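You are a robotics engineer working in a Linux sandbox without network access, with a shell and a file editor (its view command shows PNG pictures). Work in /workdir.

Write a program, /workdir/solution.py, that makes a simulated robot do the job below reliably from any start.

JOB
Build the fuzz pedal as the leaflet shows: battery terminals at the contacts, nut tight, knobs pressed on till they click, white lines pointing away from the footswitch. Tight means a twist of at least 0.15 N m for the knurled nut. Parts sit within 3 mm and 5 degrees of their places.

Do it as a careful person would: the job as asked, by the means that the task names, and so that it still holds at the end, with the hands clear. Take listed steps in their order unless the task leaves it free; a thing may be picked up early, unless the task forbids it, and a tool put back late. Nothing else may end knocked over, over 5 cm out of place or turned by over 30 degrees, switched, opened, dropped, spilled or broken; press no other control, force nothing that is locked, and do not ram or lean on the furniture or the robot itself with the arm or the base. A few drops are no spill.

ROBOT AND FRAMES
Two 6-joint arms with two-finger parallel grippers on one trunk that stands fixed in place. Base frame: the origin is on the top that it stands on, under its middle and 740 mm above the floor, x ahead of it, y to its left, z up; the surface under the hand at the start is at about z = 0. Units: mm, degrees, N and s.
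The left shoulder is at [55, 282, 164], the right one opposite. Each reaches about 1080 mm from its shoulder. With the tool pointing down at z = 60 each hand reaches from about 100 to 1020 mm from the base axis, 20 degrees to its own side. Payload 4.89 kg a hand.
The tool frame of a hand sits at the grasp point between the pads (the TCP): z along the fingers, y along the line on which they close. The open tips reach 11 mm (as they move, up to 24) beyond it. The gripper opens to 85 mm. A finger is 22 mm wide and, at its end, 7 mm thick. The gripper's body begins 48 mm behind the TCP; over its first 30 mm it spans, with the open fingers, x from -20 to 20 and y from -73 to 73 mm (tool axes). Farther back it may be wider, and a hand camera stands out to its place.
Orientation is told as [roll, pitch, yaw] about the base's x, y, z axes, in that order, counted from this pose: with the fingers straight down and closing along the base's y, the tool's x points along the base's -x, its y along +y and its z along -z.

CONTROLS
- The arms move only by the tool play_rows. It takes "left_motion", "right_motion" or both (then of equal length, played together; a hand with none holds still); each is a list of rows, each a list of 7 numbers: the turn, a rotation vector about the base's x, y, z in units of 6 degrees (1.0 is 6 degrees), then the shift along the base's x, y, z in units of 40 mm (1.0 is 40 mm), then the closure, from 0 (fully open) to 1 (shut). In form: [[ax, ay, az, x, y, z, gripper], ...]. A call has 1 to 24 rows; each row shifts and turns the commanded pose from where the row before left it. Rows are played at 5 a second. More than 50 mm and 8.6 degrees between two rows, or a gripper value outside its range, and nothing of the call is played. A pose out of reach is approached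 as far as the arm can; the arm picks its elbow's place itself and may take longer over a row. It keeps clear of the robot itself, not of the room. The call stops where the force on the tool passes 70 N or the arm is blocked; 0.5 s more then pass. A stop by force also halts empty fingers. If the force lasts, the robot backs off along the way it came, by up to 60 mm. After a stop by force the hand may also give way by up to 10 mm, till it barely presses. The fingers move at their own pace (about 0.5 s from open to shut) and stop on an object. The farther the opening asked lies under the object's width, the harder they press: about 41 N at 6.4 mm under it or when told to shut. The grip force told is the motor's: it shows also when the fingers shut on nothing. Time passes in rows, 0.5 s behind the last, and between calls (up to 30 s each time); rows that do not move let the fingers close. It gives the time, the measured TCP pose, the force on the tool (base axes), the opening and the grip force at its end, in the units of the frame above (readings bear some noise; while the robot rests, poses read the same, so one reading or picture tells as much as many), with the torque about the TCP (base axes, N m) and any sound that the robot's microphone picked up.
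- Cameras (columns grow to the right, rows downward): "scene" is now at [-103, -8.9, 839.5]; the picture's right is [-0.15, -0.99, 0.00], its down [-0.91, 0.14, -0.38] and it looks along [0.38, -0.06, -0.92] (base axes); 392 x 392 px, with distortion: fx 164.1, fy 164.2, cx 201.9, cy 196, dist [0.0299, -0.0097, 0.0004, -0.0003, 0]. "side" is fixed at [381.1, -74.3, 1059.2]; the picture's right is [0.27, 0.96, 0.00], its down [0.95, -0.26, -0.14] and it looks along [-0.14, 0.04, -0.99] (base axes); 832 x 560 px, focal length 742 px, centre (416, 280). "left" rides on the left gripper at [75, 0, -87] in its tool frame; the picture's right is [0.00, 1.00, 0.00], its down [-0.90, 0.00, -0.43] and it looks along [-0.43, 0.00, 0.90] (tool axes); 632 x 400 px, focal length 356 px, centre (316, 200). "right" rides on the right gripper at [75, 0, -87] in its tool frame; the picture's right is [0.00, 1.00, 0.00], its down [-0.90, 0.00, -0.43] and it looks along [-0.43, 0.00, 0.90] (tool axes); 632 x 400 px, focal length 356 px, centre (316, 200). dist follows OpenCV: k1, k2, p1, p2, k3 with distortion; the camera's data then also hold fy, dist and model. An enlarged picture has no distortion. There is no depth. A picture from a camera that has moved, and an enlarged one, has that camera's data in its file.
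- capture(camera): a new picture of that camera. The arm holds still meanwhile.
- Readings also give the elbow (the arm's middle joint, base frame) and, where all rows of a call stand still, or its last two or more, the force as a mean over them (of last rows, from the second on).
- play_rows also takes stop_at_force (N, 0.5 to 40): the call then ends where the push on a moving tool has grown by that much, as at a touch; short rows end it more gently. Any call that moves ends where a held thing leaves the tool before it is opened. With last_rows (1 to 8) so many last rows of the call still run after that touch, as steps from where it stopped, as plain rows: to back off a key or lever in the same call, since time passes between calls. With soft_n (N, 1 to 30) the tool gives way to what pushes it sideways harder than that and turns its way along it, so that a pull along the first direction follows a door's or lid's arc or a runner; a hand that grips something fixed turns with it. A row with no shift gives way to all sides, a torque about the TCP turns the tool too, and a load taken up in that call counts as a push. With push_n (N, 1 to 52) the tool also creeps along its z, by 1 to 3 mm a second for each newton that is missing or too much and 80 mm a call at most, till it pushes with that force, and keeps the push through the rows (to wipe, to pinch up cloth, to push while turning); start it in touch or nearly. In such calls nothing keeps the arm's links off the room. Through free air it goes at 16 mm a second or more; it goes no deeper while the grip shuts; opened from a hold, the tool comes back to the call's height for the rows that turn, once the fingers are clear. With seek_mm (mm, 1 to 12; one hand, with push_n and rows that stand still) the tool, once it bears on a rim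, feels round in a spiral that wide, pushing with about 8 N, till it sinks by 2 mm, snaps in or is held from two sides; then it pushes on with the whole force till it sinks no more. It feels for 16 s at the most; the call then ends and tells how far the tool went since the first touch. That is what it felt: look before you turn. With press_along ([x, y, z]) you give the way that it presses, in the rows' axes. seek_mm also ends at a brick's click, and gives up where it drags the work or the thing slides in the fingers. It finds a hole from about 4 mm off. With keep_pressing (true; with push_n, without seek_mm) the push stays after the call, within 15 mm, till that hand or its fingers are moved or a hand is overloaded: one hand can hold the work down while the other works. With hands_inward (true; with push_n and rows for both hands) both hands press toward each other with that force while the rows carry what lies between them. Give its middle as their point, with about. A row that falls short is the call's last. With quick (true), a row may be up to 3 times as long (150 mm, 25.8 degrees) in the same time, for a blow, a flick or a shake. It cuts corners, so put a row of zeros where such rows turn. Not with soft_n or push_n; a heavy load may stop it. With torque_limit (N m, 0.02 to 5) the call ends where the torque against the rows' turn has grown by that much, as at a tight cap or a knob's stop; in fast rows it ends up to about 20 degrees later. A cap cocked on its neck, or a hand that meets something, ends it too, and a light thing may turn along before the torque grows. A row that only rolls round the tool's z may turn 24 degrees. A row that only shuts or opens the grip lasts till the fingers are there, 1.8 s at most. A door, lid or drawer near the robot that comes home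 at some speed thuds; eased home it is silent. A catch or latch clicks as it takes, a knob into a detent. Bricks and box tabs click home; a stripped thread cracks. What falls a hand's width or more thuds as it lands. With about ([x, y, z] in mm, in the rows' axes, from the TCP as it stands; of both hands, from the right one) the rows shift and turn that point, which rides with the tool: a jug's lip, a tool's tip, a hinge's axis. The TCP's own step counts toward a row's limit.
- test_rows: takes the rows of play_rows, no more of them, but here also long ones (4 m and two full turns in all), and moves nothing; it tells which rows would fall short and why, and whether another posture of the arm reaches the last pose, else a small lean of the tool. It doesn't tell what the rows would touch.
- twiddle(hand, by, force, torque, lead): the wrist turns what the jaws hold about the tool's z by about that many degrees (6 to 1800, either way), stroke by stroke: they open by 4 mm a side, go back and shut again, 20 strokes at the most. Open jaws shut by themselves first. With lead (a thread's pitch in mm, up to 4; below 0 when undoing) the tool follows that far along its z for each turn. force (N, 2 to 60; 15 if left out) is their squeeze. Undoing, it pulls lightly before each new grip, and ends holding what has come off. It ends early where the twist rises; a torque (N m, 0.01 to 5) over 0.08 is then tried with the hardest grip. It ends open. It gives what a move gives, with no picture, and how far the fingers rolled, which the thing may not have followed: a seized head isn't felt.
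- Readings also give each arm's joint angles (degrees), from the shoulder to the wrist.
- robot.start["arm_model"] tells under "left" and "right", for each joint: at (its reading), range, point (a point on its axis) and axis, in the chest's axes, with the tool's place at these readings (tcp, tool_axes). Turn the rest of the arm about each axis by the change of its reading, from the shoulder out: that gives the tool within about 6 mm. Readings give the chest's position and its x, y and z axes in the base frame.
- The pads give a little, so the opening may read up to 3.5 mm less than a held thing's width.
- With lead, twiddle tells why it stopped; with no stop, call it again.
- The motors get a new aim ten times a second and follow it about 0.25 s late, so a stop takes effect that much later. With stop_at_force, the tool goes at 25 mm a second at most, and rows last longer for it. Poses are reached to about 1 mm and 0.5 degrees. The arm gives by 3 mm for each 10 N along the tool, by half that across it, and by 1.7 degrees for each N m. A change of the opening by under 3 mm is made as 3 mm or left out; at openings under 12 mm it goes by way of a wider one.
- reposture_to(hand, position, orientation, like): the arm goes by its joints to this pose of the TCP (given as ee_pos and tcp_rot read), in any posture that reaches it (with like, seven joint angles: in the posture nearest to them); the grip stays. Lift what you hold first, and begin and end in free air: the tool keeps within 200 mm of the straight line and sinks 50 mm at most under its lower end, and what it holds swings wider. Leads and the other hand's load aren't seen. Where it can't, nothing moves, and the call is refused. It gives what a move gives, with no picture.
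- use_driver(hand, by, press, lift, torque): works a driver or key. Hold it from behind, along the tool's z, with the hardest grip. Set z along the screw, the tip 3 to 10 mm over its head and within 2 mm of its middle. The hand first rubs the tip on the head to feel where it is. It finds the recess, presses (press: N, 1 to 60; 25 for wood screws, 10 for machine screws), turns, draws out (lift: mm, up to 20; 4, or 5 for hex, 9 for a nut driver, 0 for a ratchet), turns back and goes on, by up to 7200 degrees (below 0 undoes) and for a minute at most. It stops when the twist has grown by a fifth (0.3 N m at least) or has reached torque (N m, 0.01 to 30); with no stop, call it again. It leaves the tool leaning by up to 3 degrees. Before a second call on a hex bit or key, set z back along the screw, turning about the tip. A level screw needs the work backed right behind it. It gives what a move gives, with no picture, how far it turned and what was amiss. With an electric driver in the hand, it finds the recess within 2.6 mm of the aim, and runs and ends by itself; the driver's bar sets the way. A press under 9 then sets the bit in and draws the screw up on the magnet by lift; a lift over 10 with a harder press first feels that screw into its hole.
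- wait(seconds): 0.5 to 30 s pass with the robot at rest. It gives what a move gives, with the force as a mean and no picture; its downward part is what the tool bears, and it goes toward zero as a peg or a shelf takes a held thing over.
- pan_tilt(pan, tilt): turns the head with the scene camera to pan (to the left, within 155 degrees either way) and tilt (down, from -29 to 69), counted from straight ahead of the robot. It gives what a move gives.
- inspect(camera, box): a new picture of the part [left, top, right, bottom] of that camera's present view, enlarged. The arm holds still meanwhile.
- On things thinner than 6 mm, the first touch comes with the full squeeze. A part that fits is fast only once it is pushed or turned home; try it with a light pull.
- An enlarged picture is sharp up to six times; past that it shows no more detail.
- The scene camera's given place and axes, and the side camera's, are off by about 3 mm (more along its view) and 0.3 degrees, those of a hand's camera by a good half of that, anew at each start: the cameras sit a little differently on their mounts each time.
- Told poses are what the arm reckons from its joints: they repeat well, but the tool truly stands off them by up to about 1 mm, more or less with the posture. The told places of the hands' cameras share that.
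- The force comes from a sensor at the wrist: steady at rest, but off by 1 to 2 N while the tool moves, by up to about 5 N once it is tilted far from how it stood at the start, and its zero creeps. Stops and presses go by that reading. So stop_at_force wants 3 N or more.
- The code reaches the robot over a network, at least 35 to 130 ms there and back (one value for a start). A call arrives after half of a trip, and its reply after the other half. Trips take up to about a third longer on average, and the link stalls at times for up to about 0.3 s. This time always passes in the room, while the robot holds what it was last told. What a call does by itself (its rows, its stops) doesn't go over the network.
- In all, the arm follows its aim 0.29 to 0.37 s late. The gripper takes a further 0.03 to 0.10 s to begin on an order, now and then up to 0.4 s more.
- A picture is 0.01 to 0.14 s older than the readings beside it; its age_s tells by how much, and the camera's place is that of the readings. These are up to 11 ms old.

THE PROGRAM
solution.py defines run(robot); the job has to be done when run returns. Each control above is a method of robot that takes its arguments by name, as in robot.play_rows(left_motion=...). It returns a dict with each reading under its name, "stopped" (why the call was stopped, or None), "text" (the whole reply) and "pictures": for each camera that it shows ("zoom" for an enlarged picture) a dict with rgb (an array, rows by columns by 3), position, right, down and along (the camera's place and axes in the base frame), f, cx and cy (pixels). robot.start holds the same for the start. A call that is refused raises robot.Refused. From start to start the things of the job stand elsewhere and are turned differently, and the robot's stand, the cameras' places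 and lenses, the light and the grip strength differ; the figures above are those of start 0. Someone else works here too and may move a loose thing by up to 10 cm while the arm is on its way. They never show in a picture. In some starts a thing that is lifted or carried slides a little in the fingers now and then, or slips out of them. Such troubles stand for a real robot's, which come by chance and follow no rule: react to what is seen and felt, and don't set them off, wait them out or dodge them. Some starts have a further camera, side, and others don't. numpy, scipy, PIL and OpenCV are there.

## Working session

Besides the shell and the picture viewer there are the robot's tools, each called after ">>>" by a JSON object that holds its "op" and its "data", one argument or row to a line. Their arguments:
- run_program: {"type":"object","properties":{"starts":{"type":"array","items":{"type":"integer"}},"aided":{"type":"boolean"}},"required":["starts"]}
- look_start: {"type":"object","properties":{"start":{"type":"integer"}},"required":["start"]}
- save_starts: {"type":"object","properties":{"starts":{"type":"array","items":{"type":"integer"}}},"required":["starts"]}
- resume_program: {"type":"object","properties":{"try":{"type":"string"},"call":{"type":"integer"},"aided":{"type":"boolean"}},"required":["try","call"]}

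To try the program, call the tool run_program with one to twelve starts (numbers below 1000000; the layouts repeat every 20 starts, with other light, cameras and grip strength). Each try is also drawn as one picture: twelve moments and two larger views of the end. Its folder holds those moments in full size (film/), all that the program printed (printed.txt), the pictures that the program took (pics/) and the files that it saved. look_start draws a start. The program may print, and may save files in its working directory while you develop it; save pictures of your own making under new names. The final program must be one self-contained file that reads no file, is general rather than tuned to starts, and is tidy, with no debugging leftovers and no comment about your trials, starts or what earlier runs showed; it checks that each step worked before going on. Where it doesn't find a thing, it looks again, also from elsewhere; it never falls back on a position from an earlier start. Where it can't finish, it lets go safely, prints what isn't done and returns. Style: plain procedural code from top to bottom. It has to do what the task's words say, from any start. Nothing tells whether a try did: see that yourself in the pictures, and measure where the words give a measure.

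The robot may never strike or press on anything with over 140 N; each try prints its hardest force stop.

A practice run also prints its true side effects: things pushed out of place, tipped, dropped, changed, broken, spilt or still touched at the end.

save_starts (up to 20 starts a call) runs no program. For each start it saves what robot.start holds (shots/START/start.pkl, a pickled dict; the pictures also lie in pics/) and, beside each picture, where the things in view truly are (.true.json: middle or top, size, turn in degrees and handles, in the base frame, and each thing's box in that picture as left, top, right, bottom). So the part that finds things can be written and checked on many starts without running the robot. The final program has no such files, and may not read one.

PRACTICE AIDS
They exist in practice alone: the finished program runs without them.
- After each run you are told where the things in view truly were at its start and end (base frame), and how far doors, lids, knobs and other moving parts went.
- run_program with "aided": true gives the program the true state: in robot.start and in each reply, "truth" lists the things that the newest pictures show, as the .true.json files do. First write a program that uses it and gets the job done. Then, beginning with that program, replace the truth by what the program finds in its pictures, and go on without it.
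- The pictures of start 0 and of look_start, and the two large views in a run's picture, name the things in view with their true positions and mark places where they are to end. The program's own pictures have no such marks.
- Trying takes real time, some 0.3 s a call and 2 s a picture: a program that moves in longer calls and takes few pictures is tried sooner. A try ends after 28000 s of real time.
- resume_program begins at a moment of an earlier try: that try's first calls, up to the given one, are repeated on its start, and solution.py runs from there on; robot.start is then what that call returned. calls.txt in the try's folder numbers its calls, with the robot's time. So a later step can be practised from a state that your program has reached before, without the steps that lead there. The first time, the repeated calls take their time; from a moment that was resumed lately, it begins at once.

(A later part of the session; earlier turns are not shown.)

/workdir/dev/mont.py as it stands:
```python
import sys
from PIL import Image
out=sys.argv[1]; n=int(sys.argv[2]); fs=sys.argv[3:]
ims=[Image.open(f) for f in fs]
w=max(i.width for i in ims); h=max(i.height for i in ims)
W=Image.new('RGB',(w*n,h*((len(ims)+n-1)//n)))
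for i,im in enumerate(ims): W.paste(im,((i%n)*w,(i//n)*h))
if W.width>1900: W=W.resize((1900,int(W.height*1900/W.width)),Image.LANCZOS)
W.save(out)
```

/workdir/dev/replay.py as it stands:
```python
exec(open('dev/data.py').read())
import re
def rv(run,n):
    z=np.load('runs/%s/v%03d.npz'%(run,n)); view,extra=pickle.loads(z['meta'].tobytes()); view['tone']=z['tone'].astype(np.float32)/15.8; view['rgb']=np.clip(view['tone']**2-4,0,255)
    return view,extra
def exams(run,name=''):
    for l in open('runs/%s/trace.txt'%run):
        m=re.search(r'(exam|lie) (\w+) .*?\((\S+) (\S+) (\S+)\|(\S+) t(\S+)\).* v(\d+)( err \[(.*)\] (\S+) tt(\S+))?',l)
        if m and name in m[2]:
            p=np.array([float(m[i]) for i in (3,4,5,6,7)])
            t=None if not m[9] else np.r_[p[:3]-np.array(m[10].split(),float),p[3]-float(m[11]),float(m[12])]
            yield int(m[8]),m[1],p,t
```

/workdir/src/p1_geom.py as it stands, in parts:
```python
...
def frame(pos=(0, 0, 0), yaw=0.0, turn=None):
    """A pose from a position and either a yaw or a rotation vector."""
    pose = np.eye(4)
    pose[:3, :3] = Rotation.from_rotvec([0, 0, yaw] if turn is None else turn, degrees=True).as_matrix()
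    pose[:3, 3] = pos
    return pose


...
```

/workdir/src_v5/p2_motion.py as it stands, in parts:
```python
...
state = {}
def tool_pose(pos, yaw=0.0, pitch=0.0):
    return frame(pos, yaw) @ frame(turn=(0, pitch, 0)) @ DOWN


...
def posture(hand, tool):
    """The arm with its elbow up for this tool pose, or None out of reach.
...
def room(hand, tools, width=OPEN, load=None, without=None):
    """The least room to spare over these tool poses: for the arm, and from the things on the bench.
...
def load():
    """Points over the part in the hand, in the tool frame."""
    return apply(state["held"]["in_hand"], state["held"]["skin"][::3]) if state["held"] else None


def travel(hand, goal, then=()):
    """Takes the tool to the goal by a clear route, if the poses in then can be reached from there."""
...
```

```bash
cd /workdir; cat > dev/hb.sh <<'EOF'
#!/bin/bash
grep -E "####|study|> (hunt|survey|shift|pick_up|install|put_on|put_down)|FAIL|False|STOP|heard" $1/trace.txt | grep -v "in_reach\|< travel.*150.0" | sed -e 's/share //' -e 's/score //' -e 's/ n[0-9]* / /' -e 's/moved [0-9. ]* \([Fv]\)/\1/' -e 's/  */ /g' | cut -c1-135
EOF
chmod +x dev/hb.sh; for s in 41 54; do echo == $s; dev/hb.sh runs/038_start$s; done
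```

```text
== 41
10 > survey left t=11
42 > install battery (0.0 19.0 5.6|0.0 t0.0) t=26
46 > pick_up left battery (0.0 1.8 27.1|90.0 t0.0) 26.5 46.5 t=29
57 > put_on left (0.0 19.0 5.6|0.0 t0.0) t=42
59 . l 9 (223.0 22.9 123.4|-24.6 t0.2) F [-0.3, 0.4, -0.2] Tz 0.01 w 36.9 0.0 heard: thud
59 #### dropped battery row 6 of 12
60 < travel left (264.3 -59.6 135.0|-56.0 t0.1) = False
60 < see_pedal left (228.2 -79.2 32.8|-56.0 t0.1) = False
60 < put_on = False
62 > hunt left battery t=48
99 study battery [219. 63. 12.] 0.71 (201.6 62.1 -0.0|-100.1 t0.0) v032 v037 cpu 14 err [-0.2 -0.1 -0.3] -2.1 tt0
99 > pick_up left battery (0.0 1.8 27.1|90.0 t0.0) 26.5 46.5 t=84
100 < travel left (203.3 61.8 97.1|-10.1 t0.0) = False
100 < pick_up = False
101 < travel left (45.0 180.0 705.0|-60.0 t0.0) = False
101 < travel left (330.0 -40.0 340.0|0.0 t0.0) = False
101 < park left = False
101 < work_with right = False
102 < travel left (45.0 180.0 705.0|-60.0 t0.0) = False
102 < travel left (330.0 -40.0 340.0|0.0 t0.0) = False
102 < park left = False
102 < work_with right = False
103 < travel left (45.0 180.0 705.0|-60.0 t0.0) = False
103 < travel left (330.0 -40.0 340.0|0.0 t0.0) = False
103 < park left = False
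103 < work_with right = False
104 < travel left (45.0 180.0 705.0|-60.0 t0.0) = False
104 < travel left (330.0 -40.0 340.0|0.0 t0.0) = False
104 < park left = False
104 < work_with right = False
105 < travel left (45.0 180.0 705.0|-60.0 t0.0) = False
105 < travel left (330.0 -40.0 340.0|0.0 t0.0) = False
105 < park left = False
105 < work_with right = False
106 < travel left (45.0 180.0 705.0|-60.0 t0.0) = False
106 < travel left (330.0 -40.0 340.0|0.0 t0.0) = False
106 < park left = False
106 < work_with right = False
107 < travel left (45.0 180.0 705.0|-60.0 t0.0) = False
107 < travel left (330.0 -40.0 340.0|0.0 t0.0) = False
107 < park left = False
107 < work_with right = False
108 < travel left (45.0 180.0 705.0|-60.0 t0.0) = False
108 < travel left (330.0 -40.0 340.0|0.0 t0.0) = False
108 < park left = False
108 < work_with right = False
109 < travel left (45.0 180.0 705.0|-60.0 t0.0) = False
109 < travel left (330.0 -40.0 340.0|0.0 t0.0) = False
109 < park left = False
109 < work_with right = False
110 < travel left (45.0 180.0 705.0|-60.0 t0.0) = False
110 < travel left (330.0 -40.0 340.0|0.0 t0.0) = False
110 < park left = False
110 < work_with right = False
111 < travel left (45.0 180.0 705.0|-60.0 t0.0) = False
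111 < travel left (330.0 -40.0 340.0|0.0 t0.0) = False
111 < park left = False
111 < work_with right = False
112 < travel left (45.0 180.0 705.0|-60.0 t0.0) = False
112 < travel left (330.0 -40.0 340.0|0.0 t0.0) = False
112 < park left = False
112 < work_with right = False
113 < travel left (45.0 180.0 705.0|-60.0 t0.0) = False
113 < travel left (330.0 -40.0 340.0|0.0 t0.0) = False
113 < park left = False
113 < work_with right = False
113 < install = False
113 < travel left (330.0 -40.0 340.0|0.0 t0.0) = False
== 54
10 > survey left t=11
41 > install battery (0.0 19.0 5.6|0.0 t0.0) t=27
45 > pick_up left battery (0.0 1.8 27.1|90.0 t0.0) 26.5 46.5 t=31
56 > put_on left (0.0 19.0 5.6|0.0 t0.0) t=44
58 #### dropped battery row 9 of 10
59 < travel left (388.1 -99.3 135.0|-91.7 t0.1) = False
59 < see_pedal left (348.0 -94.1 33.0|-91.7 t0.1) = False
59 < put_on = False
61 > hunt left battery t=50
98 study battery [ 441. -285. 30.] 0.09 (457.9 -293.3 34.4|-15.0 t176.7) v031 v036 cpu 12 err [ 40.2 -260.6 16.7] 169.0 tt0
100 . l 16 (617.4 -228.1 149.1|-106.7 t0.1) F [0.2, 0.2, 0.3] Tz -0.01 w 29.9 0.0 STOP stopped in row 16 (left hand): the arm was block
142 study battery [ 480. -267. 36.] 0.16 (462.6 -287.8 34.0|-115.1 t133.4) v037 v042 cpu 16 err [ 68.6 -250.9 19.5] 73.9 tt0
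161 study battery [ 348. -108. 22.] 0.15 (336.6 -115.8 29.3|11.9 t120.7) v043 v048 cpu 15 err [-50.3 -82.9 15.8] -159.1 tt0
180 study battery [349. -78. 22.] 0.18 (371.3 -50.1 47.5|-169.7 t92.3) v049 v054 cpu 16 err [-31.4 -21.4 38.3] 19.3 tt0
195 study battery [350. -48. 22.] 0.19 (357.1 -32.5 21.4|-118.2 t64.0) v055 v059 cpu 15 err [-40.3 -9.7 16.4] 70.8 tt0
195 #### missing battery [([394.0, -30.0, 9.0], 171.0, 0)]
195 > survey left t=243
247 < install = False
```

```bash
cd /workdir; sed -n '/59 /,$p' runs/038_start54/trace.txt | grep -v "whole" | cut -c1-200 | sed -n 1,75p; grep -n "" runs/038_start54/calls.txt | sed -n '98,104p' | cut -c1-300; python3 dev/mont.py /tmp/a.png 3 runs/038_start54/v02[5-9].jpg runs/038_start54/v030.jpg runs/038_start54/v05[5-7].jpg
```

```text
59   . l 1 (387.4 -99.6 135.2|-91.7 t0.1) F [0.0, -0.2, -0.1] Tz 0.0 w 0.0 21.3  
59   < travel left (388.1 -99.3 135.0|-91.7 t0.1) = False
59   < see_pedal left (348.0 -94.1 33.0|-91.7 t0.1) = False
59  < put_on = False
59  > put_aside left t=48
61  > hunt left battery t=50
98   study battery [ 441. -285.   30.] 0.09 (457.9 -293.3 34.4|-15.0 t176.7) v031 v036 cpu 12 err [  40.2 -260.6   16.7] 169.0 tt0
98   < travel left (700.3 -281.0 150.0|-150.0 t0.0) = False
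98   < travel left (657.0 -256.0 150.0|-90.0 t0.0) = False
98   < travel left (613.7 -281.0 150.0|-30.0 t0.0) = False
98   < travel left (613.7 -331.0 150.0|30.0 t0.0) = False
98   < travel left (657.0 -356.0 150.0|90.0 t0.0) = False
98   < travel left (700.3 -331.0 150.0|150.0 t0.0) = False
98   < travel left (700.3 -239.0 150.0|-150.0 t0.0) = False
100   . l 16 (617.4 -228.1 149.1|-106.7 t0.1) F [0.2, 0.2, 0.3] Tz -0.01 w 29.9 0.0 STOP stopped in row 16 (left hand): the arm was blocked (forearm  
100   < travel left (657.0 -214.0 150.0|-90.0 t0.0) = False
103   < travel left (613.7 -289.0 150.0|30.0 t0.0) = False
103   < travel left (657.0 -314.0 150.0|90.0 t0.0) = False
103   < travel left (700.3 -289.0 150.0|150.0 t0.0) = False
103   < travel left (700.3 -404.0 150.0|-150.0 t0.0) = False
103   < travel left (657.0 -379.0 150.0|-90.0 t0.0) = False
103   < travel left (613.7 -404.0 150.0|-30.0 t0.0) = False
103   < travel left (613.7 -454.0 150.0|30.0 t0.0) = False
103   < travel left (657.0 -479.0 150.0|90.0 t0.0) = False
103   < travel left (700.3 -454.0 150.0|150.0 t0.0) = False
104   < in_reach left [1] = False
105   < in_reach left [2] = False
106   < in_reach left [2] = False
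107   < in_reach left [3] = False
107   < travel left (-16.7 -311.0 150.0|-150.0 t0.0) = False
108   < in_reach left [1] = False
109   < in_reach left [2] = False
110   < in_reach left [2] = False
111   < in_reach left [3] = False
111   < travel left (-60.0 -286.0 150.0|-90.0 t0.0) = False
112   < in_reach left [4] = False
113   < in_reach left [4] = False
114   < in_reach left [5] = False
115   < in_reach left [4] = False
115   < travel left (-103.3 -311.0 150.0|-30.0 t0.0) = False
116   < in_reach left [2] = False
117   < in_reach left [2] = False
118   < in_reach left [3] = False
119   < in_reach left [2] = False
119   < travel left (-103.3 -361.0 150.0|30.0 t0.0) = False
119   < travel left (-60.0 -386.0 150.0|90.0 t0.0) = False
120   < in_reach left [2] = False
121   < in_reach left [2] = False
122   < in_reach left [3] = False
123   < in_reach left [3] = False
123   < travel left (-16.7 -361.0 150.0|150.0 t0.0) = False
142   study battery [ 480. -267.   36.] 0.16 (462.6 -287.8 34.0|-115.1 t133.4) v037 v042 cpu 16 err [  68.6 -250.9   19.5] 73.9 tt0
161   study battery [ 348. -108.   22.] 0.15 (336.6 -115.8 29.3|11.9 t120.7) v043 v048 cpu 15 err [-50.3 -82.9  15.8] -159.1 tt0
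180   study battery [349. -78.  22.] 0.18 (371.3 -50.1 47.5|-169.7 t92.3) v049 v054 cpu 16 err [-31.4 -21.4  38.3] 19.3 tt0
195   < travel left (393.0 -73.2 150.0|150.0 t0.0) = False
195   study battery [350. -48.  22.] 0.19 (357.1 -32.5 21.4|-118.2 t64.0) v055 v059 cpu 15 err [-40.3  -9.7  16.4] 70.8 tt0
195   #### missing battery [([394.0, -30.0, 9.0], 171.0, 0)]
195  > survey left t=243
199   lie shell 0.93 (429.6 -289.5 -0.0|91.4 t0.0) v061 err [ 0.6 -0.5  0.5] 0.4 tt0
200   lie knob 0.15 (441.1 -327.3 0.0|-12.4 t0.0) v062 err [  56.1 -135.3    0.3] 74.6 tt0
201   lie knob 0.87 (385.2 -192.2 -0.0|-86.3 t0.0) v063 err [ 0.2 -0.2  0.2] 0.7 tt0
202   lie knob 0.15 (440.3 -328.0 -0.0|55.3 t0.0) v064 err [  55.3 -136.     0.2] 142.3 tt0
203   lie knob 0.89 (259.6 -100.8 -0.0|36.8 t0.0) v065 err [-0.4  0.2  0.2] -0.2 tt0
204   lie knob 0.15 (428.8 -327.6 -0.0|-55.5 t0.0) v066 err [  43.8 -135.6    0.2] 31.5 tt0
208   lie board 0.65 (251.3 -16.1 9.8|29.3 t13.2) v068 err [ 1. -2.  2.] 0.3 tt14
209   lie battery 0.21 (317.6 102.3 -0.0|-159.1 t0.0) v069 err [-75.9 131.1  -0.3] 29.9 tt0
210   lie nut 0.93 (319.5 85.1 0.0|0.0 t0.0) v070 err [ 1.5  0.1 -0.5] 150.0 tt0
211   lie knob 0.89 (106.2 -55.2 -0.0|-25.9 t0.0) v071 err [ 1.2 -1.2  0.2] 2.1 tt0
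247 < install = False
249 END
98:98 89.7 s inspect
99:99 102.2 s test_rows
100:100 106.7 s play_rows
101:101 106.8 s test_rows
102:102 109.5 s play_rows
103:103 109.6 s inspect
104:104 109.7 s test_rows
```

View /tmp/a.png

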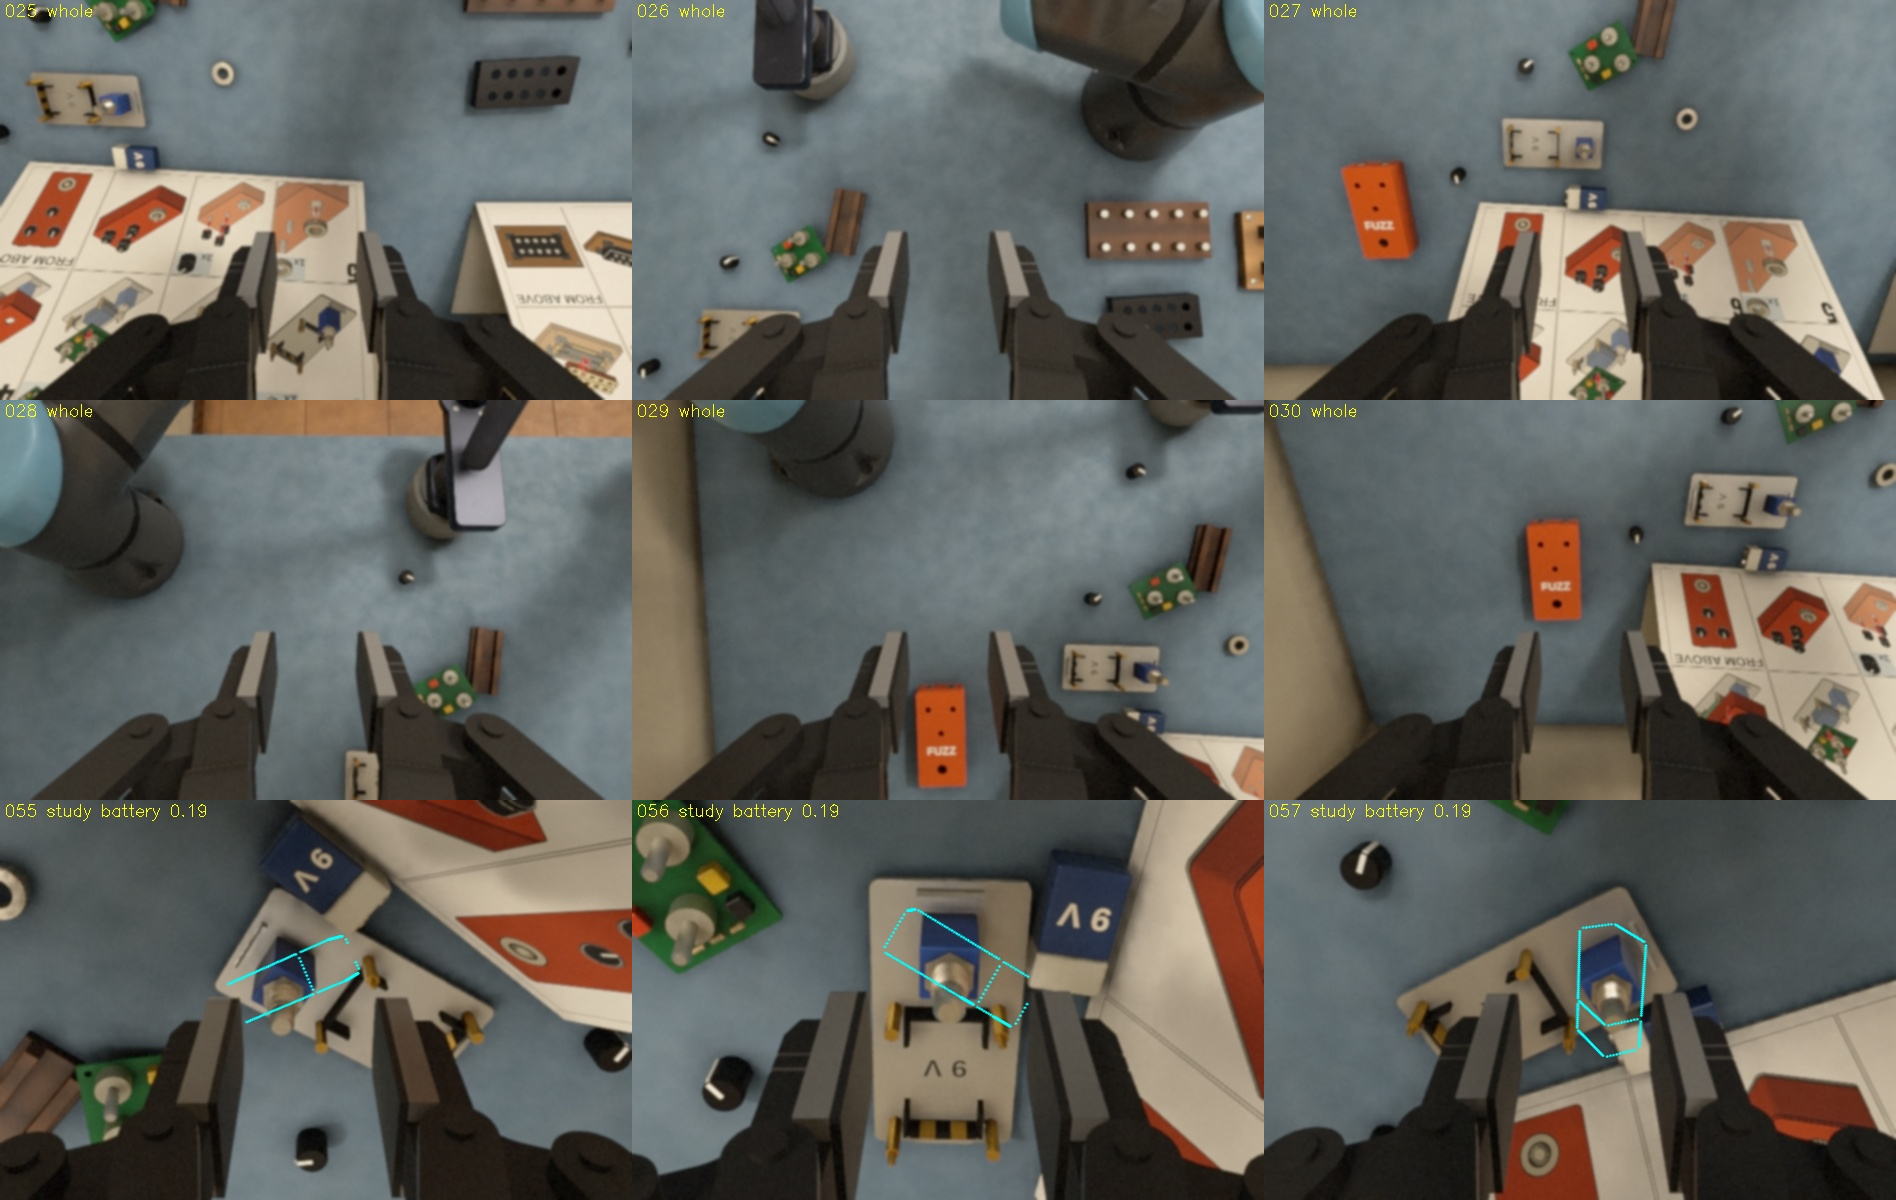

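```bash
cd /workdir; cat > /tmp/t3.py <<'EOF'
exec(open('dev/replay.py').read())
state.update(pickle.load(open('runs/038_start41/state_62.pkl','rb')))
for yaw in range(-150,180,60):
    t=tool_pose((219,63,150),yaw)@frame((50,0,0)); print(yaw,posture('left',t)['roll'],room('left',[t],30),room('left',[t],46.5))
EOF
python3 /tmp/t3.py; for s in 44 58; do echo == $s; dev/hb.sh runs/038_start$s | grep -v "< travel\|< park\|< see_pedal\|< put_on\|heard: thud"; done
```

```text
-150 -111.51720449750331 (np.float64(151.71764705882353), 50.0) (np.float64(153.83823529411765), 50.0)
-90 -50.18461040330045 (np.float64(133.429254979554), 50.0) (np.float64(133.429254979554), 50.0)
-30 18.38311668366743 (np.float64(96.69331883841993), 50.0) (np.float64(90.76741442350527), 50.0)
30 83.53308616620012 (np.float64(70.12575950605768), 50.0) (np.float64(70.12575950605768), 50.0)
90 140.8027211794696 (np.float64(116.28845749178029), 50.0) (np.float64(109.63930947114847), 50.0)
150 -165.96409184188622 (np.float64(151.71764705882353), 50.0) (np.float64(153.83823529411765), 50.0)
== 44
10 > survey left t=11
38 > install battery (0.0 19.0 5.6|0.0 t0.0) t=24
42 > pick_up left battery (0.0 1.8 27.1|90.0 t0.0) 26.5 46.5 t=29
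53 > put_on left (0.0 19.0 5.6|0.0 t0.0) t=41
55 #### dropped battery row 9 of 13
58 > hunt left battery t=48
95 study battery [219. -60. 18.] 0.75 (231.2 -47.7 3.1|134.5 t1.1) v028 v033 cpu 15 err [-0.8 0.5 2.8] -0.5 tt0
95 > pick_up left battery (0.0 1.8 27.1|-90.0 t0.0) 26.5 46.5 t=84
98 < pick_up = False
98 > pick_up left battery (0.0 1.8 27.1|90.0 t0.0) 26.5 46.5 t=106
109 > put_on left (0.0 19.0 5.6|0.0 t0.0) t=120
111 #### dropped battery row 2 of 6
114 > hunt left battery t=125
150 study battery [222. -63. 12.] 0.78 (235.2 -49.9 2.7|137.4 t0.8) v043 v047 cpu 14 err [-0.8 0.2 2.4] -0.6 tt0
150 > pick_up left battery (0.0 1.8 27.1|-90.0 t0.0) 26.5 46.5 t=162
159 exam battery 0.45 0.01 (235.7 -49.7 2.7|137.3 t0.8) FAIL v049 err [-78.2 -48.5 2.4] -0.7 tt0
160 < pick_up = False
160 > hunt left battery t=191
193 study battery [303. -15. 18.] 0.69 (313.9 -0.8 2.6|137.8 t2.6) v056 v060 cpu 12 err [-0.2 0.6 2.4] -0.2 tt0
193 > pick_up left battery (0.0 0.0 31.5|180.0 t0.0) 51 71 t=217
204 > put_on left (0.0 19.0 5.6|0.0 t0.0) t=244
214 . l 13 stop=4 (172.0 -151.0 41.6|-44.5 t4.8) F [-0.8, 1.0, 0.9] Tz 0.01 w 48.4 25.8 STOP stopped in row 12 (left hand): the force o
223 > install board (0.0 21.0 24.6|0.0 t0.0) t=259
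223 > pick_up left board (0.0 17.0 35.5|-90.0 t0.0) 36 56 t=259
234 > put_on left (0.0 21.0 24.6|0.0 t0.0) t=272
236 #### dropped board row 12 of 19
239 > hunt left board t=279
276 study board [ 288. -126. 6.] 0.69 (289.9 -127.9 2.3|88.5 t0.3) v079 v084 cpu 18 err [-0. 0.1 1.9] -0.5 tt0
276 > pick_up left board (0.0 17.0 35.5|90.0 t0.0) 36 56 t=314
287 > put_on left (0.0 21.0 24.6|0.0 t0.0) t=344
297 . l 10 stop=4 (157.9 -165.9 62.4|-134.5 t0.2) F [-0.6, 0.6, 0.9] Tz 0.02 w 36.0 25.1 STOP stopped in row 9 (left hand): the force o
306 > install shell (0.0 0.0 5.6|0.0 t0.0) t=360
306 > pick_up left shell (0.0 0.0 31.0|90.0 t0.0) 58 78 t=360
317 > put_on left (0.0 0.0 5.6|0.0 t0.0) t=373
319 #### dropped shell row 7 of 10
322 > hunt left shell t=380
359 study shell [117. -9. 36.] 0.32 (109.4 -0.3 2.6|149.3 t14.7) v103 v108 cpu 4 err [ 0.1 -0.1 2.5] 179.3 tt180
393 #### missing shell [([113.0, -2.0, 16.0], -30.0, 180)]
393 > survey left t=429
418 > shift_part shell 135.03427976999453 t=447
418 > pick_up left shell (-0.0 28.0 33.9|-90.0 t25.0) 58 78 t=447
429 > put_down left (390.0 -60.0 0.0|135.0 t0.0) t=464
429 > put_down left (390.0 -60.0 0.0|-30.2 t0.0) t=464
429 > put_down left (390.0 -60.0 0.0|29.8 t0.0) t=464
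429 > put_down left (390.0 -60.0 0.0|-90.2 t0.0) t=464
429 > put_down left (390.0 -90.0 0.0|-30.2 t0.0) t=464
429 > put_down left (390.0 -90.0 0.0|29.8 t0.0) t=464
429 > put_down left (390.0 -90.0 0.0|-90.2 t0.0) t=464
429 > put_down left (360.0 -60.0 0.0|-30.2 t0.0) t=464
429 > put_down left (360.0 -60.0 0.0|29.8 t0.0) t=464
429 > put_down left (360.0 -60.0 0.0|-90.2 t0.0) t=464
429 > put_down left (390.0 -30.0 0.0|-30.2 t0.0) t=464
429 > put_down left (390.0 -30.0 0.0|29.8 t0.0) t=464
429 > put_down left (390.0 -30.0 0.0|-90.2 t0.0) t=464
429 < install = False
429 > put_down left (390.0 -60.0 0.0|-30.2 t0.0) t=464
429 > put_down left (390.0 -60.0 0.0|29.8 t0.0) t=464
429 > put_down left (390.0 -60.0 0.0|-90.2 t0.0) t=464
429 > put_down left (390.0 -90.0 0.0|-30.2 t0.0) t=464
429 > put_down left (390.0 -90.0 0.0|29.8 t0.0) t=464
429 > put_down left (390.0 -90.0 0.0|-90.2 t0.0) t=464
429 > put_down left (360.0 -60.0 0.0|-30.2 t0.0) t=464
429 > put_down left (360.0 -60.0 0.0|29.8 t0.0) t=464
429 > put_down left (360.0 -60.0 0.0|-90.2 t0.0) t=464
429 > put_down left (390.0 -30.0 0.0|-30.2 t0.0) t=464
429 > put_down left (390.0 -30.0 0.0|29.8 t0.0) t=464
429 > put_down left (390.0 -30.0 0.0|-90.2 t0.0) t=464
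430 . l 14 stop=4 (126.4 20.8 33.9|-120.1 t25.0) F [1.0, 1.7, 1.5] Tz 0.02 w 58.0 26.0 STOP stopped in row 8 (left hand): the force on 
430 #### dropped shell row 12 of 13
== 58
10 > survey left t=11
38 > install battery (0.0 19.0 5.6|0.0 t0.0) t=25
42 > pick_up left battery (0.0 1.8 27.1|-90.0 t0.0) 26.5 46.5 t=28
53 > put_on left (0.0 19.0 5.6|0.0 t0.0) t=41
55 #### dropped battery row 9 of 12
58 > hunt left battery t=48
91 study battery [351. 105. 12.] 0.66 (366.3 105.8 17.2|-2.8 t180.0) v028 v032 cpu 13 err [ 0.1 -0.4 -0.5] 76.2 tt180
91 > shift_part battery 71.9499760688427 t=74
91 > pick_up left battery (8.7 1.3 -13.2|0.0 t25.0) 50.990000000000066 70.99000000000007 t=74
102 > put_down left (210.0 -90.0 18.3|101.1 t70.0) t=99
105 . l 12 stop=4 (207.4 -82.1 32.0|100.9 t45.1) F [0.7, 0.8, 1.8] Tz -0.03 w 50.7 44.0 STOP stopped in row 12 (left hand): the force o
107 > hunt left battery t=108
144 study battery [195. -99. 24.] 0.70 (208.6 -87.1 13.3|102.8 t90.0) v042 v047 cpu 14 err [-0.7 0.1 0.3] -107.2 tt90
144 > shift_part battery 71.9499760688427 t=146
156 > pick_up right battery (12.0 1.3 17.3|-0.0 t65.0) 50.99000000000004 70.99000000000004 t=179
167 > put_down right (209.3 -95.7 4.5|102.8 t20.0) t=193
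167 > put_down right (210.0 -90.0 0.0|101.4 t0.0) t=193
167 > put_down right (210.0 -90.0 0.0|161.4 t0.0) t=193
167 > put_down right (210.0 -90.0 0.0|41.4 t0.0) t=193
167 > put_down right (210.0 -30.0 0.0|101.4 t0.0) t=193
167 > put_down right (210.0 -30.0 0.0|161.4 t0.0) t=193
171 > put_down right (210.0 -30.0 0.0|41.4 t0.0) t=193
171 > put_down right (210.0 -60.0 0.0|101.4 t0.0) t=193
171 > put_down right (210.0 -60.0 0.0|161.4 t0.0) t=193
175 > put_down right (210.0 -60.0 0.0|41.4 t0.0) t=193
175 > put_down right (240.0 0.0 0.0|101.4 t0.0) t=193
178 . r 12 stop=4 (234.9 11.6 32.8|101.9 t64.8) F [0.8, 0.7, 0.6] Tz -0.23 w 50.7 44.0 STOP stopped in row 3 (right hand): the force on
185 > pick_up right battery (0.0 1.8 27.1|-90.0 t0.0) 26.5 46.5 t=212
196 > put_on right (0.0 19.0 5.6|0.0 t0.0) t=224
198 #### dropped battery row 3 of 7
201 > hunt right battery t=230
239 study battery [237. 15. 12.] 0.76 (253.8 15.1 0.0|90.2 t0.0) v062 v067 cpu 13 err [ 0.5 0.1 -0.2] 0.2 tt0
239 > pick_up right battery (0.0 1.8 27.1|90.0 t0.0) 26.5 46.5 t=268
250 > put_on right (0.0 19.0 5.6|0.0 t0.0) t=293
260 . r 12 stop=4 (313.7 61.2 40.8|162.0 t0.1) F [0.5, -0.2, -0.5] Tz 0.02 w 26.4 43.6 STOP stopped in row 7 (right hand): the force on
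271 > install board (0.0 21.0 24.6|0.0 t0.0) t=311
271 > pick_up right board (0.0 17.0 35.5|-90.0 t0.0) 36 56 t=311
282 > put_on right (0.0 21.0 24.6|0.0 t0.0) t=325
284 #### dropped board row 10 of 15
287 > hunt right board t=332
320 study board [366. -12. 6.] 0.70 (367.6 -11.3 3.3|101.8 t7.9) v086 v090 cpu 16 err [ 0. -0.2 -0.2] -0.2 tt8
320 > pick_up right board (0.0 17.0 35.5|90.0 t0.0) 36 56 t=356
331 > put_on right (0.0 21.0 24.6|0.0 t0.0) t=385
341 . r 10 stop=4 (297.6 65.9 61.2|161.8 t0.4) F [-0.1, 0.2, 0.1] Tz 0.02 w 35.9 43.5 STOP stopped in row 10 (right hand): the force on
350 > install shell (0.0 0.0 5.6|0.0 t0.0) t=403
350 > pick_up right shell (0.0 0.0 31.0|-90.0 t0.0) 58 78 t=403
361 > put_on right (0.0 0.0 5.6|0.0 t0.0) t=416
363 #### dropped shell row 23 of 24
366 > hunt right shell t=427
399 study shell [321. -24. 24.] 0.80 (327.6 -26.1 0.0|75.3 t0.0) v109 v113 cpu 6 err [ 0.6 -0.1 0.5] -0.7 tt0
399 > pick_up right shell (0.0 0.0 31.0|90.0 t0.0) 58 78 t=452
410 > put_on right (0.0 0.0 5.6|0.0 t0.0) t=470
412 #### dropped shell row 3 of 7
415 > hunt right shell t=477
448 study shell [333. 15. 18.] 0.37 (322.6 21.8 16.3|-101.0 t34.4) v123 v127 cpu 6 err [ 1.1 1.6 -1.1] 179.0 tt40
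464 study shell [537. 36. 84.] 0.03 (565.0 25.4 35.9|-18.9 t33.3) v128 v132 cpu 4 err [236. 13.2 18.7] -98.9 tt40
464 #### missing shell [([320.0, 11.0, 31.0], 80.0, 40)]
464 > survey right t=528
514 < install = False
```

```bash
cd /workdir; for s in 47 51; do echo == $s; dev/hb.sh runs/038_start$s | grep -v "< travel\|< park\|< see_pedal\|< put_on\|heard: thud\|STOP\|> put_on\|> hunt\|heard" | sed -e 's/ t=[0-9]*//' -e 's/ cpu [0-9]*//'; done
```

```text
== 47
10 > survey left
43 > install battery (0.0 19.0 5.6|0.0 t0.0)
47 > pick_up left battery (0.0 1.8 27.1|90.0 t0.0) 26.5 46.5
60 #### dropped battery row 8 of 11
96 study battery [345. 9. 12.] 0.74 (327.6 0.8 0.0|-65.6 t0.0) v033 v037 err [ 0.8 -0.7 -0.2] 0.4 tt0
96 > pick_up left battery (0.0 1.8 27.1|90.0 t0.0) 26.5 32.5
104 < pick_up = False
104 > pick_up left battery (0.0 0.0 31.5|0.0 t0.0) 51 57
117 #### dropped battery row 4 of 6
153 study battery [357. -57. 18.] 0.73 (341.0 -64.6 0.0|-55.0 t0.0) v048 v052 err [ 1. 0.1 -0.2] -0.0 tt0
165 > pick_up right battery (0.0 1.8 27.1|90.0 t0.0) 26.5 38.5
195 > install board (0.0 21.0 24.6|0.0 t0.0)
195 > pick_up right board (0.0 17.0 35.5|90.0 t0.0) 36 56
208 #### dropped board row 18 of 21
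244 study board [390. -21. 6.] 0.68 (397.5 -13.5 -0.2|-48.8 t0.3) v073 v077 err [ 0.5 0.4 -0.6] 0.2 tt0
244 > pick_up right board (7.5 2.0 35.5|153.4 t0.0) 39.5 59.5
274 > install shell (0.0 0.0 5.6|0.0 t0.0)
274 > pick_up right shell (0.0 0.0 31.0|90.0 t0.0) 58 78
287 #### dropped shell row 13 of 24
323 study shell [315. -51. 36.] 0.71 (316.7 -47.1 0.0|15.5 t0.0) v096 v100 err [ 0.7 -0.1 0.5] -0.5 tt0
323 > pick_up right shell (0.0 0.0 31.0|90.0 t0.0) 58 78
336 #### dropped shell row 10 of 14
372 study shell [387. -57. 12.] 0.71 (384.4 -59.5 3.8|-49.9 t5.1) v110 v114 err [ 1.1 -0.1 0.3] 0.1 tt4
375 > pick_up left shell (0.0 0.0 31.0|90.0 t0.0) 58 64
406 > install nut (0.0 -38.0 38.6|0.0 t0.0)
406 > pick_up left nut (0.0 0.0 25.6|-60.0 t0.0) 23.5 43.5
410 exam nut 0.33 0.42 (348.0 -17.6 0.0|-0.0 t0.0) FAIL v124 err [-3. 1.4 -0.5] -88.0 tt0
410 < pick_up = False
410 > survey left
432 > pick_up left nut (0.0 0.0 25.6|60.0 t0.0) 23.5 43.5
445 #### dropped nut row 6 of 12
481 study nut [378. -63. 12.] 0.99 (378.1 -64.1 0.0|-0.0 t0.0) v144 v148 err [ 0.1 -0.1 -0.5] -57.0 tt0
481 > pick_up left nut (0.0 0.0 25.6|-120.0 t0.0) 23.5 43.5
495 #### dropped nut row 9 of 12
535 study nut [ 375. -102. 42.] 0.92 (374.2 -102.7 38.7|30.0 t1.2) v158 v163 err [ 0.1 -0.6 0.2] 30.0 tt0
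538 > pick_up right nut (0.0 0.0 25.6|80.0 t0.0) 23.5 43.5
669 > install knob (0.0 8.0 41.3|0.0 t0.0)
669 > pick_up right knob (0.0 0.0 30.2|135.0 t0.0) 17 37
682 #### dropped knob row 16 of 21
718 study knob [ 399. -150. 54.] 0.92 (399.6 -148.9 38.6|-122.9 t0.8) v192 v196 err [ 0.5 0.1 -0.2] 0.1 tt0
718 > pick_up right knob (0.0 0.0 30.2|45.0 t0.0) 17 37
732 #### dropped knob row 5 of 7
768 study knob [ 378. -156. 6.] 0.06 (366.2 -155.3 28.6|-76.1 t114.2) v206 v210 err [-40.4 -18.7 -21.8] 18.9 tt0
784 study knob [441. -96. 18.] 0.11 (445.1 -101.7 16.4|-133.1 t114.7) v211 v215 err [ 42.6 47.4 -34.1] -38.1 tt0
800 study knob [ 408. -144. 54.] 0.96 (408.3 -144.0 38.7|-94.9 t0.7) v216 v220 err [ 0.2 0. -0.1] 0.1 tt0
800 > pick_up right knob (0.0 0.0 30.2|-120.0 t0.0) 17 37
813 #### dropped knob row 1 of 4
849 study knob [ 408. -144. 54.] 0.96 (407.5 -144.1 38.8|-94.5 t0.8) v230 v234 err [ 0.4 -0. 0. ] 0.5 tt0
849 > pick_up right knob (0.0 0.0 30.2|-15.0 t0.0) 17 37
890 > install knob (-15.0 38.0 41.3|0.0 t0.0)
890 > pick_up right knob (0.0 0.0 30.2|15.0 t0.0) 17 37
930 > install knob (15.0 38.0 41.3|0.0 t0.0)
933 > pick_up left knob (0.0 0.0 30.2|-60.0 t0.0) 17 37
== 51
10 > survey left
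38 > install battery (0.0 19.0 5.6|0.0 t0.0)
50 > pick_up right battery (0.0 1.8 27.1|-90.0 t0.0) 26.5 46.5
63 #### dropped battery row 15 of 24
104 study battery [141. 123. 24.] 0.71 (158.2 121.9 13.3|108.7 t90.0) v028 v033 err [-0.8 -0.2 0.3] 173.7 tt90
104 > shift_part battery 16.201909325724536
104 > pick_up right battery (-12.0 1.3 17.3|180.0 t65.0) 50.99000000000001 70.99000000000001
116 > put_down right (210.0 -90.0 4.5|153.7 t20.0)
168 study battery [198. -60. 84.] 0.13 (199.6 -33.9 69.7|-178.1 t66.3) v043 v046 err [ 2.2 50. 63.6] 28.9 tt0
184 study battery [399. 9. 36.] 0.13 (392.1 7.2 25.7|-1.7 t49.9) v047 v051 err [193.1 92.6 23. ] -154.7 tt0
209 study battery [187. 71. 22.] 0.10 (187.9 49.2 17.9|9.8 t38.7) v052 v057 err [-12.2 135.6 16.3] -143.2 tt0
227 study battery [195. 43. 22.] 0.10 (192.9 47.0 16.6|37.3 t40.7) v058 v062 err [ -6.2 135.1 14.9] -115.7 tt0
246 study battery [204. 14. 22.] 0.15 (213.9 12.5 20.9|-1.2 t72.1) v063 v068 err [ 2.4 98.2 15.2] -154.2 tt0
246 #### missing battery [([204.0, -89.0, 9.0], 153.0, 0)]
246 > survey right
279 > pick_up left battery (0.0 1.8 27.1|-90.0 t0.0) 26.5 46.5
287 exam battery 0.18 0.07 (213.3 -85.8 0.0|159.4 t0.0) FAIL v085 err [ 76.9 -35.9 -0.2] 6.4 tt0
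288 < pick_up = False
325 study battery [129. -66. 18.] 0.75 (137.0 -51.1 0.0|153.0 t0.0) v092 v097 err [ 0.5 -1.2 -0.2] -0.0 tt0
325 > pick_up left battery (0.0 0.0 31.5|0.0 t0.0) 51 71
338 #### dropped battery row 17 of 24
378 study battery [171. 0. 18.] 0.75 (154.2 0.5 4.1|-89.1 t6.6) v107 v112 err [ 0.5 -0.7 0.9] -0.1 tt7
378 > pick_up left battery (0.0 1.8 27.1|-90.0 t0.0) 26.5 46.5
408 > install board (0.0 21.0 24.6|0.0 t0.0)
408 > pick_up left board (0.0 17.0 35.5|-90.0 t0.0) 36 56
421 #### dropped board row 4 of 9
457 study board [366. 120. 6.] 0.72 (371.6 127.5 0.6|-2.2 t0.2) v131 v135 err [ 0.6 -0.5 0.2] -0.2 tt0
457 > pick_up left board (7.5 2.0 35.5|-26.6 t0.0) 39.5 59.5
487 > install shell (0.0 0.0 5.6|0.0 t0.0)
487 > pick_up left shell (0.0 0.0 31.0|-90.0 t0.0) 58 78
500 #### dropped shell row 3 of 6
536 study shell [372. 42. 24.] 0.88 (383.0 31.2 0.0|-0.7 t0.0) v154 v158 err [-0. 0.2 0.5] 0.3 tt0
536 > pick_up left shell (0.0 0.0 31.0|90.0 t0.0) 58 78
549 #### dropped shell row 2 of 6
585 study shell [330. 45. 6.] 0.88 (328.2 42.2 0.0|7.3 t0.0) v168 v172 err [0.2 0.2 0.5] 0.3 tt0
588 > pick_up right shell (0.0 0.0 31.0|90.0 t0.0) 58 78
620 > install nut (0.0 -38.0 38.6|0.0 t0.0)
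620 > pick_up right nut (0.0 0.0 25.6|0.0 t0.0) 23.5 43.5
633 #### dropped nut row 7 of 11
674 study nut [294. 87. 6.] 0.99 (294.7 86.4 -0.0|60.0 t0.0) v191 v196 err [-0.3 0.4 -0.5] -7.0 tt180
674 > pick_up right nut (0.0 0.0 25.6|80.0 t0.0) 23.5 43.5
687 #### dropped nut row 4 of 8
728 study nut [264. 78. 6.] 0.99 (264.0 77.6 0.0|30.0 t0.0) v206 v211 err [ 0. 0.6 -0.5] -18.0 tt180
728 > pick_up right nut (0.0 0.0 25.6|-60.0 t0.0) 23.5 43.5
756 < sits = False
756 > pick_up right nut (0.0 0.0 25.6|140.0 t0.0) 23.5 43.5
785 < sits = False
789 > pick_up left nut (0.0 0.0 25.6|-100.0 t0.0) 23.5 43.5
817 < sits = False
817 > pick_up left nut (0.0 0.0 25.6|0.0 t0.0) 23.5 43.5
847 < sits = False
847 > pick_up left nut (0.0 0.0 25.6|180.0 t0.0) 23.5 43.5
877 < sits = False
877 > pick_up left nut (0.0 0.0 25.6|60.0 t0.0) 23.5 43.5
908 < sits = False
908 > pick_up left nut (0.0 0.0 25.6|-60.0 t0.0) 23.5 43.5
938 < sits = False
938 > pick_up left nut (0.0 0.0 25.6|-120.0 t0.0) 23.5 43.5
966 < sits = False
966 > pick_up left nut (0.0 0.0 25.6|140.0 t0.0) 23.5 43.5
1042 > install knob (0.0 8.0 41.3|0.0 t0.0)
1042 > pick_up left knob (0.0 0.0 30.2|-150.0 t0.0) 17 37
1055 #### dropped knob row 20 of 22
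1095 study knob [192. 18. 48.] 0.97 (190.2 16.9 39.2|29.8 t0.4) v308 v313 err [ 0.2 -0.1 0.4] -0.2 tt0
1095 > pick_up left knob (0.0 0.0 30.2|-90.0 t0.0) 17 37
1108 #### dropped knob row 2 of 3
1148 study knob [177. 9. 48.] 0.97 (178.4 10.1 39.2|22.2 t0.2) v323 v328 err [0.4 0.1 0.5] 0.2 tt0
1148 > pick_up left knob (0.0 0.0 30.2|-15.0 t0.0) 17 37
1162 #### dropped knob row 1 of 3
1201 study knob [177. 9. 48.] 0.95 (178.1 10.3 39.3|16.7 t0.1) v338 v342 err [ 0.1 -0.7 0.5] -0.3 tt0
1204 > pick_up right knob (0.0 0.0 30.2|0.0 t0.0) 17 37
1205 < pick_up = False
1205 > pick_up right knob (0.0 0.0 30.2|120.0 t0.0) 17 37
1206 < pick_up = False
1206 > pick_up right knob (0.0 0.0 30.2|-60.0 t0.0) 17 37
1207 < pick_up = False
1207 > pick_up right knob (0.0 0.0 30.2|180.0 t0.0) 17 37
1208 < pick_up = False
1208 > pick_up right knob (0.0 0.0 30.2|120.0 t0.0) 17 37
1209 < pick_up = False
1209 > pick_up right knob (0.0 0.0 30.2|-15.0 t0.0) 17 37
1210 < pick_up = False
1211 > pick_up left knob (0.0 0.0 30.2|150.0 t0.0) 17 37
1251 > install knob (-15.0 38.0 41.3|0.0 t0.0)
1251 > pick_up left knob (0.0 0.0 30.2|15.0 t0.0) 17 37
1292 > install knob (15.0 38.0 41.3|0.0 t0.0)
1292 > pick_up left knob (0.0 0.0 30.2|-150.0 t0.0) 17 37
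```

```bash
cd /workdir; awk '$1>=739 && $1<=790' runs/038_start51/trace.txt | cut -c1-170 | head -50; echo; awk '$1>=980 && $1<=1000' runs/038_start51/trace.txt | cut -c1-170 | head -20;  awk '$1>=1204 && $1<=1206' runs/038_start51/trace.txt | cut -c1-170 | head -12
```

```text
739  > put_on right (0.0 -38.0 38.6|0.0 t0.0) t=906
742   exam chassis share 0.64 score 0.77 (197.3 37.4 -0.0|16.3 t0.0) n384  moved 0.7 0.0  v215 err [ 0.3 -0.6 -0. ] 0.3 tt0
743   exam nut share 0.96 score 0.46 (215.4 20.7 108.8|16.1 t0.1) n114 held moved 0.2 0.0  v216 err [ 0.4 -0.3  0.3] -16.9 tt180
746   exam nut share 0.90 score 0.56 (207.9 0.8 68.5|16.2 t0.1) n114 held moved 0.1 0.0  v217 err [-0.1 -0.2  0. ] -16.8 tt180
747   exam chassis share 0.73 score 0.76 (197.5 37.6 -0.0|16.4 t0.0) n290  moved 0.3 0.1  v218 err [ 0.5 -0.4 -0. ] 0.4 tt0
749   . r 19 stop=4 (208.4 1.3 64.4|-44.1 t0.1) F [0.5, 1.7, 2.1] Tz 0.03 w 23.1 32.8 STOP stopped in row 18 (right hand): the force on the tool change 
752  > sits right nut (0.0 -38.0 43.9|0.0 t0.0) 180 t=918
755   exam chassis share 0.58 score 0.58 (197.4 37.9 0.0|16.5 t0.0) n491  moved 0.4 0.0  v219 err [ 0.4 -0.1  0. ] 0.5 tt0
756   exam nut share 0.78 score 0.32 (208.1 1.5 38.7|16.5 t0.0) n125  moved 5.2 0.0  v220 err [ 0.1 -0.5  0.2] -16.5 tt180
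756  < sits = False
756  > level_lens right (208.1 1.5 64.2|156.5 t0.0) t=920
756  > pick_up right nut (0.0 0.0 25.6|140.0 t0.0) 23.5 43.5 t=920
761   exam nut share 0.97 score 0.90 (207.9 1.7 38.7|16.5 t0.0) n125  moved 0.3 0.0  v221 err [-0.1 -0.3  0.2] -16.5 tt180
763   . r 4 stop=6 (207.9 2.1 94.3|156.6 t0.2) F [0.6, 0.9, 1.3] Tz 0.01 w 43.6 0.1  
764   . r 10 stop=6 (208.1 2.3 64.5|156.6 t0.2) F [1.0, 1.7, 1.4] Tz 0.01 w 43.6 0.1  
765   exam nut share 0.96 score 0.88 (207.6 1.8 38.7|16.4 t0.0) n115  moved 0.4 0.0  v222 err [-0.4 -0.2  0.2] -16.6 tt180
767   exam nut share 0.96 score 0.67 (208.0 2.3 38.7|16.5 t0.0) n114  moved 0.7 0.0  v223 err [0.  0.3 0.2] -15.5 tt180
768  > put_on right (0.0 -38.0 38.6|0.0 t0.0) t=936
771   exam chassis share 0.70 score 0.45 (197.1 37.9 0.0|16.6 t0.0) n397  moved 0.2 0.1  v224 err [ 0.1 -0.1  0. ] 0.6 tt0
772   exam nut share 0.97 score 0.90 (174.0 48.0 109.2|16.5 t0.1) n140 held moved 0.0 0.0  v225 err [0.  0.  0.7] -15.5 tt180
775   exam nut share 0.96 score 0.75 (208.1 1.6 68.6|16.5 t0.0) n140 held moved 0.0 0.0  v226 err [0.1 0.6 0.1] -15.5 tt180
776   exam chassis share 0.77 score 0.58 (197.3 38.3 0.0|16.4 t0.0) n102  moved 0.4 0.2  v227 err [0.3 0.3 0. ] 0.4 tt0
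778   . r 19 stop=4 (208.0 2.0 64.5|156.6 t0.3) F [1.1, 1.3, 1.6] Tz 0.01 w 24.1 33.0 STOP stopped in row 18 (right hand): the force on the tool change 
781  > sits right nut (0.0 -38.0 43.9|0.0 t0.0) 180 t=948
784   exam chassis share 0.68 score 0.35 (197.1 38.3 0.0|16.5 t0.0) n482  moved 0.2 0.0  v228 err [0.1 0.3 0. ] 0.5 tt0
785   exam nut share 0.96 score 0.93 (207.9 1.9 38.1|16.5 t0.0) n125  moved 5.8 0.0  v229 err [-0.1 -0.1 -0.4] -15.5 tt180
785  < sits = False
789  > level_lens left (207.8 1.9 64.2|-83.5 t0.0) t=959
789  > pick_up left nut (0.0 0.0 25.6|-100.0 t0.0) 23.5 43.5 t=959

980   exam chassis share 0.74 score 0.41 (197.5 38.5 0.0|17.1 t0.0) n397  moved 0.2 0.0  v287 err [ 0.5 -0.5  0. ] 0.1 tt0
981   exam nut share 0.91 score 0.87 (175.1 48.5 109.1|17.1 t0.0) n140 held moved 0.3 0.0  v288 err [ 0.1 -0.5  1.6] -14.9 tt180
984   exam nut share 0.99 score 0.72 (208.6 2.7 69.1|17.0 t0.0) n140 held moved 0.2 0.0  v289 err [ 0.6 -0.3  0.6] -15.0 tt180
985   exam chassis share 0.68 score 0.76 (197.5 38.6 0.0|16.9 t0.0) n94  moved 0.1 0.2  v290 err [ 0.5 -0.4  0. ] -0.1 tt0
987   . l 19 stop=4 (208.6 2.5 65.5|157.2 t0.1) F [-0.2, -0.4, -0.5] Tz -0.02 w 24.1 32.9 STOP stopped in row 18 (left hand): the force on the tool changed 
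990  > sits left nut (0.0 -38.0 43.9|0.0 t0.0) 180 t=1154
993   exam chassis share 0.67 score 0.55 (198.2 38.8 0.0|17.7 t0.0) n487  moved 0.7 0.9  v291 err [ 1.2 -0.2  0. ] 0.7 tt0
994   exam nut share 0.92 score 0.93 (209.8 2.6 43.0|17.7 t0.0) n132  moved 0.9 0.0  v292 err [ 1.8 -0.4  4.5] -14.3 tt180
994  > tighten left nut (0.0 -38.0 38.6|0.0 t0.0) t=1156
1000   exam chassis share 0.70 score 0.50 (197.5 38.8 0.0|16.6 t0.0) n447  moved 0.8 1.2  v293 err [ 0.5 -0.2  0. ] -0.4 tt0
1204  > level_lens right (196.6 46.3 71.5|15.9 t0.0) t=1434
1204  > pick_up right knob (0.0 0.0 30.2|0.0 t0.0) 17 37 t=1434
1205   < travel right (178.0 10.2 139.5|16.7 t0.1) = False
1205  < pick_up = False
1205  > level_lens right (196.6 46.3 71.5|135.9 t0.0) t=1435
1205  > pick_up right knob (0.0 0.0 30.2|120.0 t0.0) 17 37 t=1435
1206   < travel right (178.0 10.2 139.5|136.7 t0.1) = False
1206  < pick_up = False
1206  > level_lens right (196.6 46.3 71.5|-44.1 t0.0) t=1437
1206  > pick_up right knob (0.0 0.0 30.2|-60.0 t0.0) 17 37 t=1437
```

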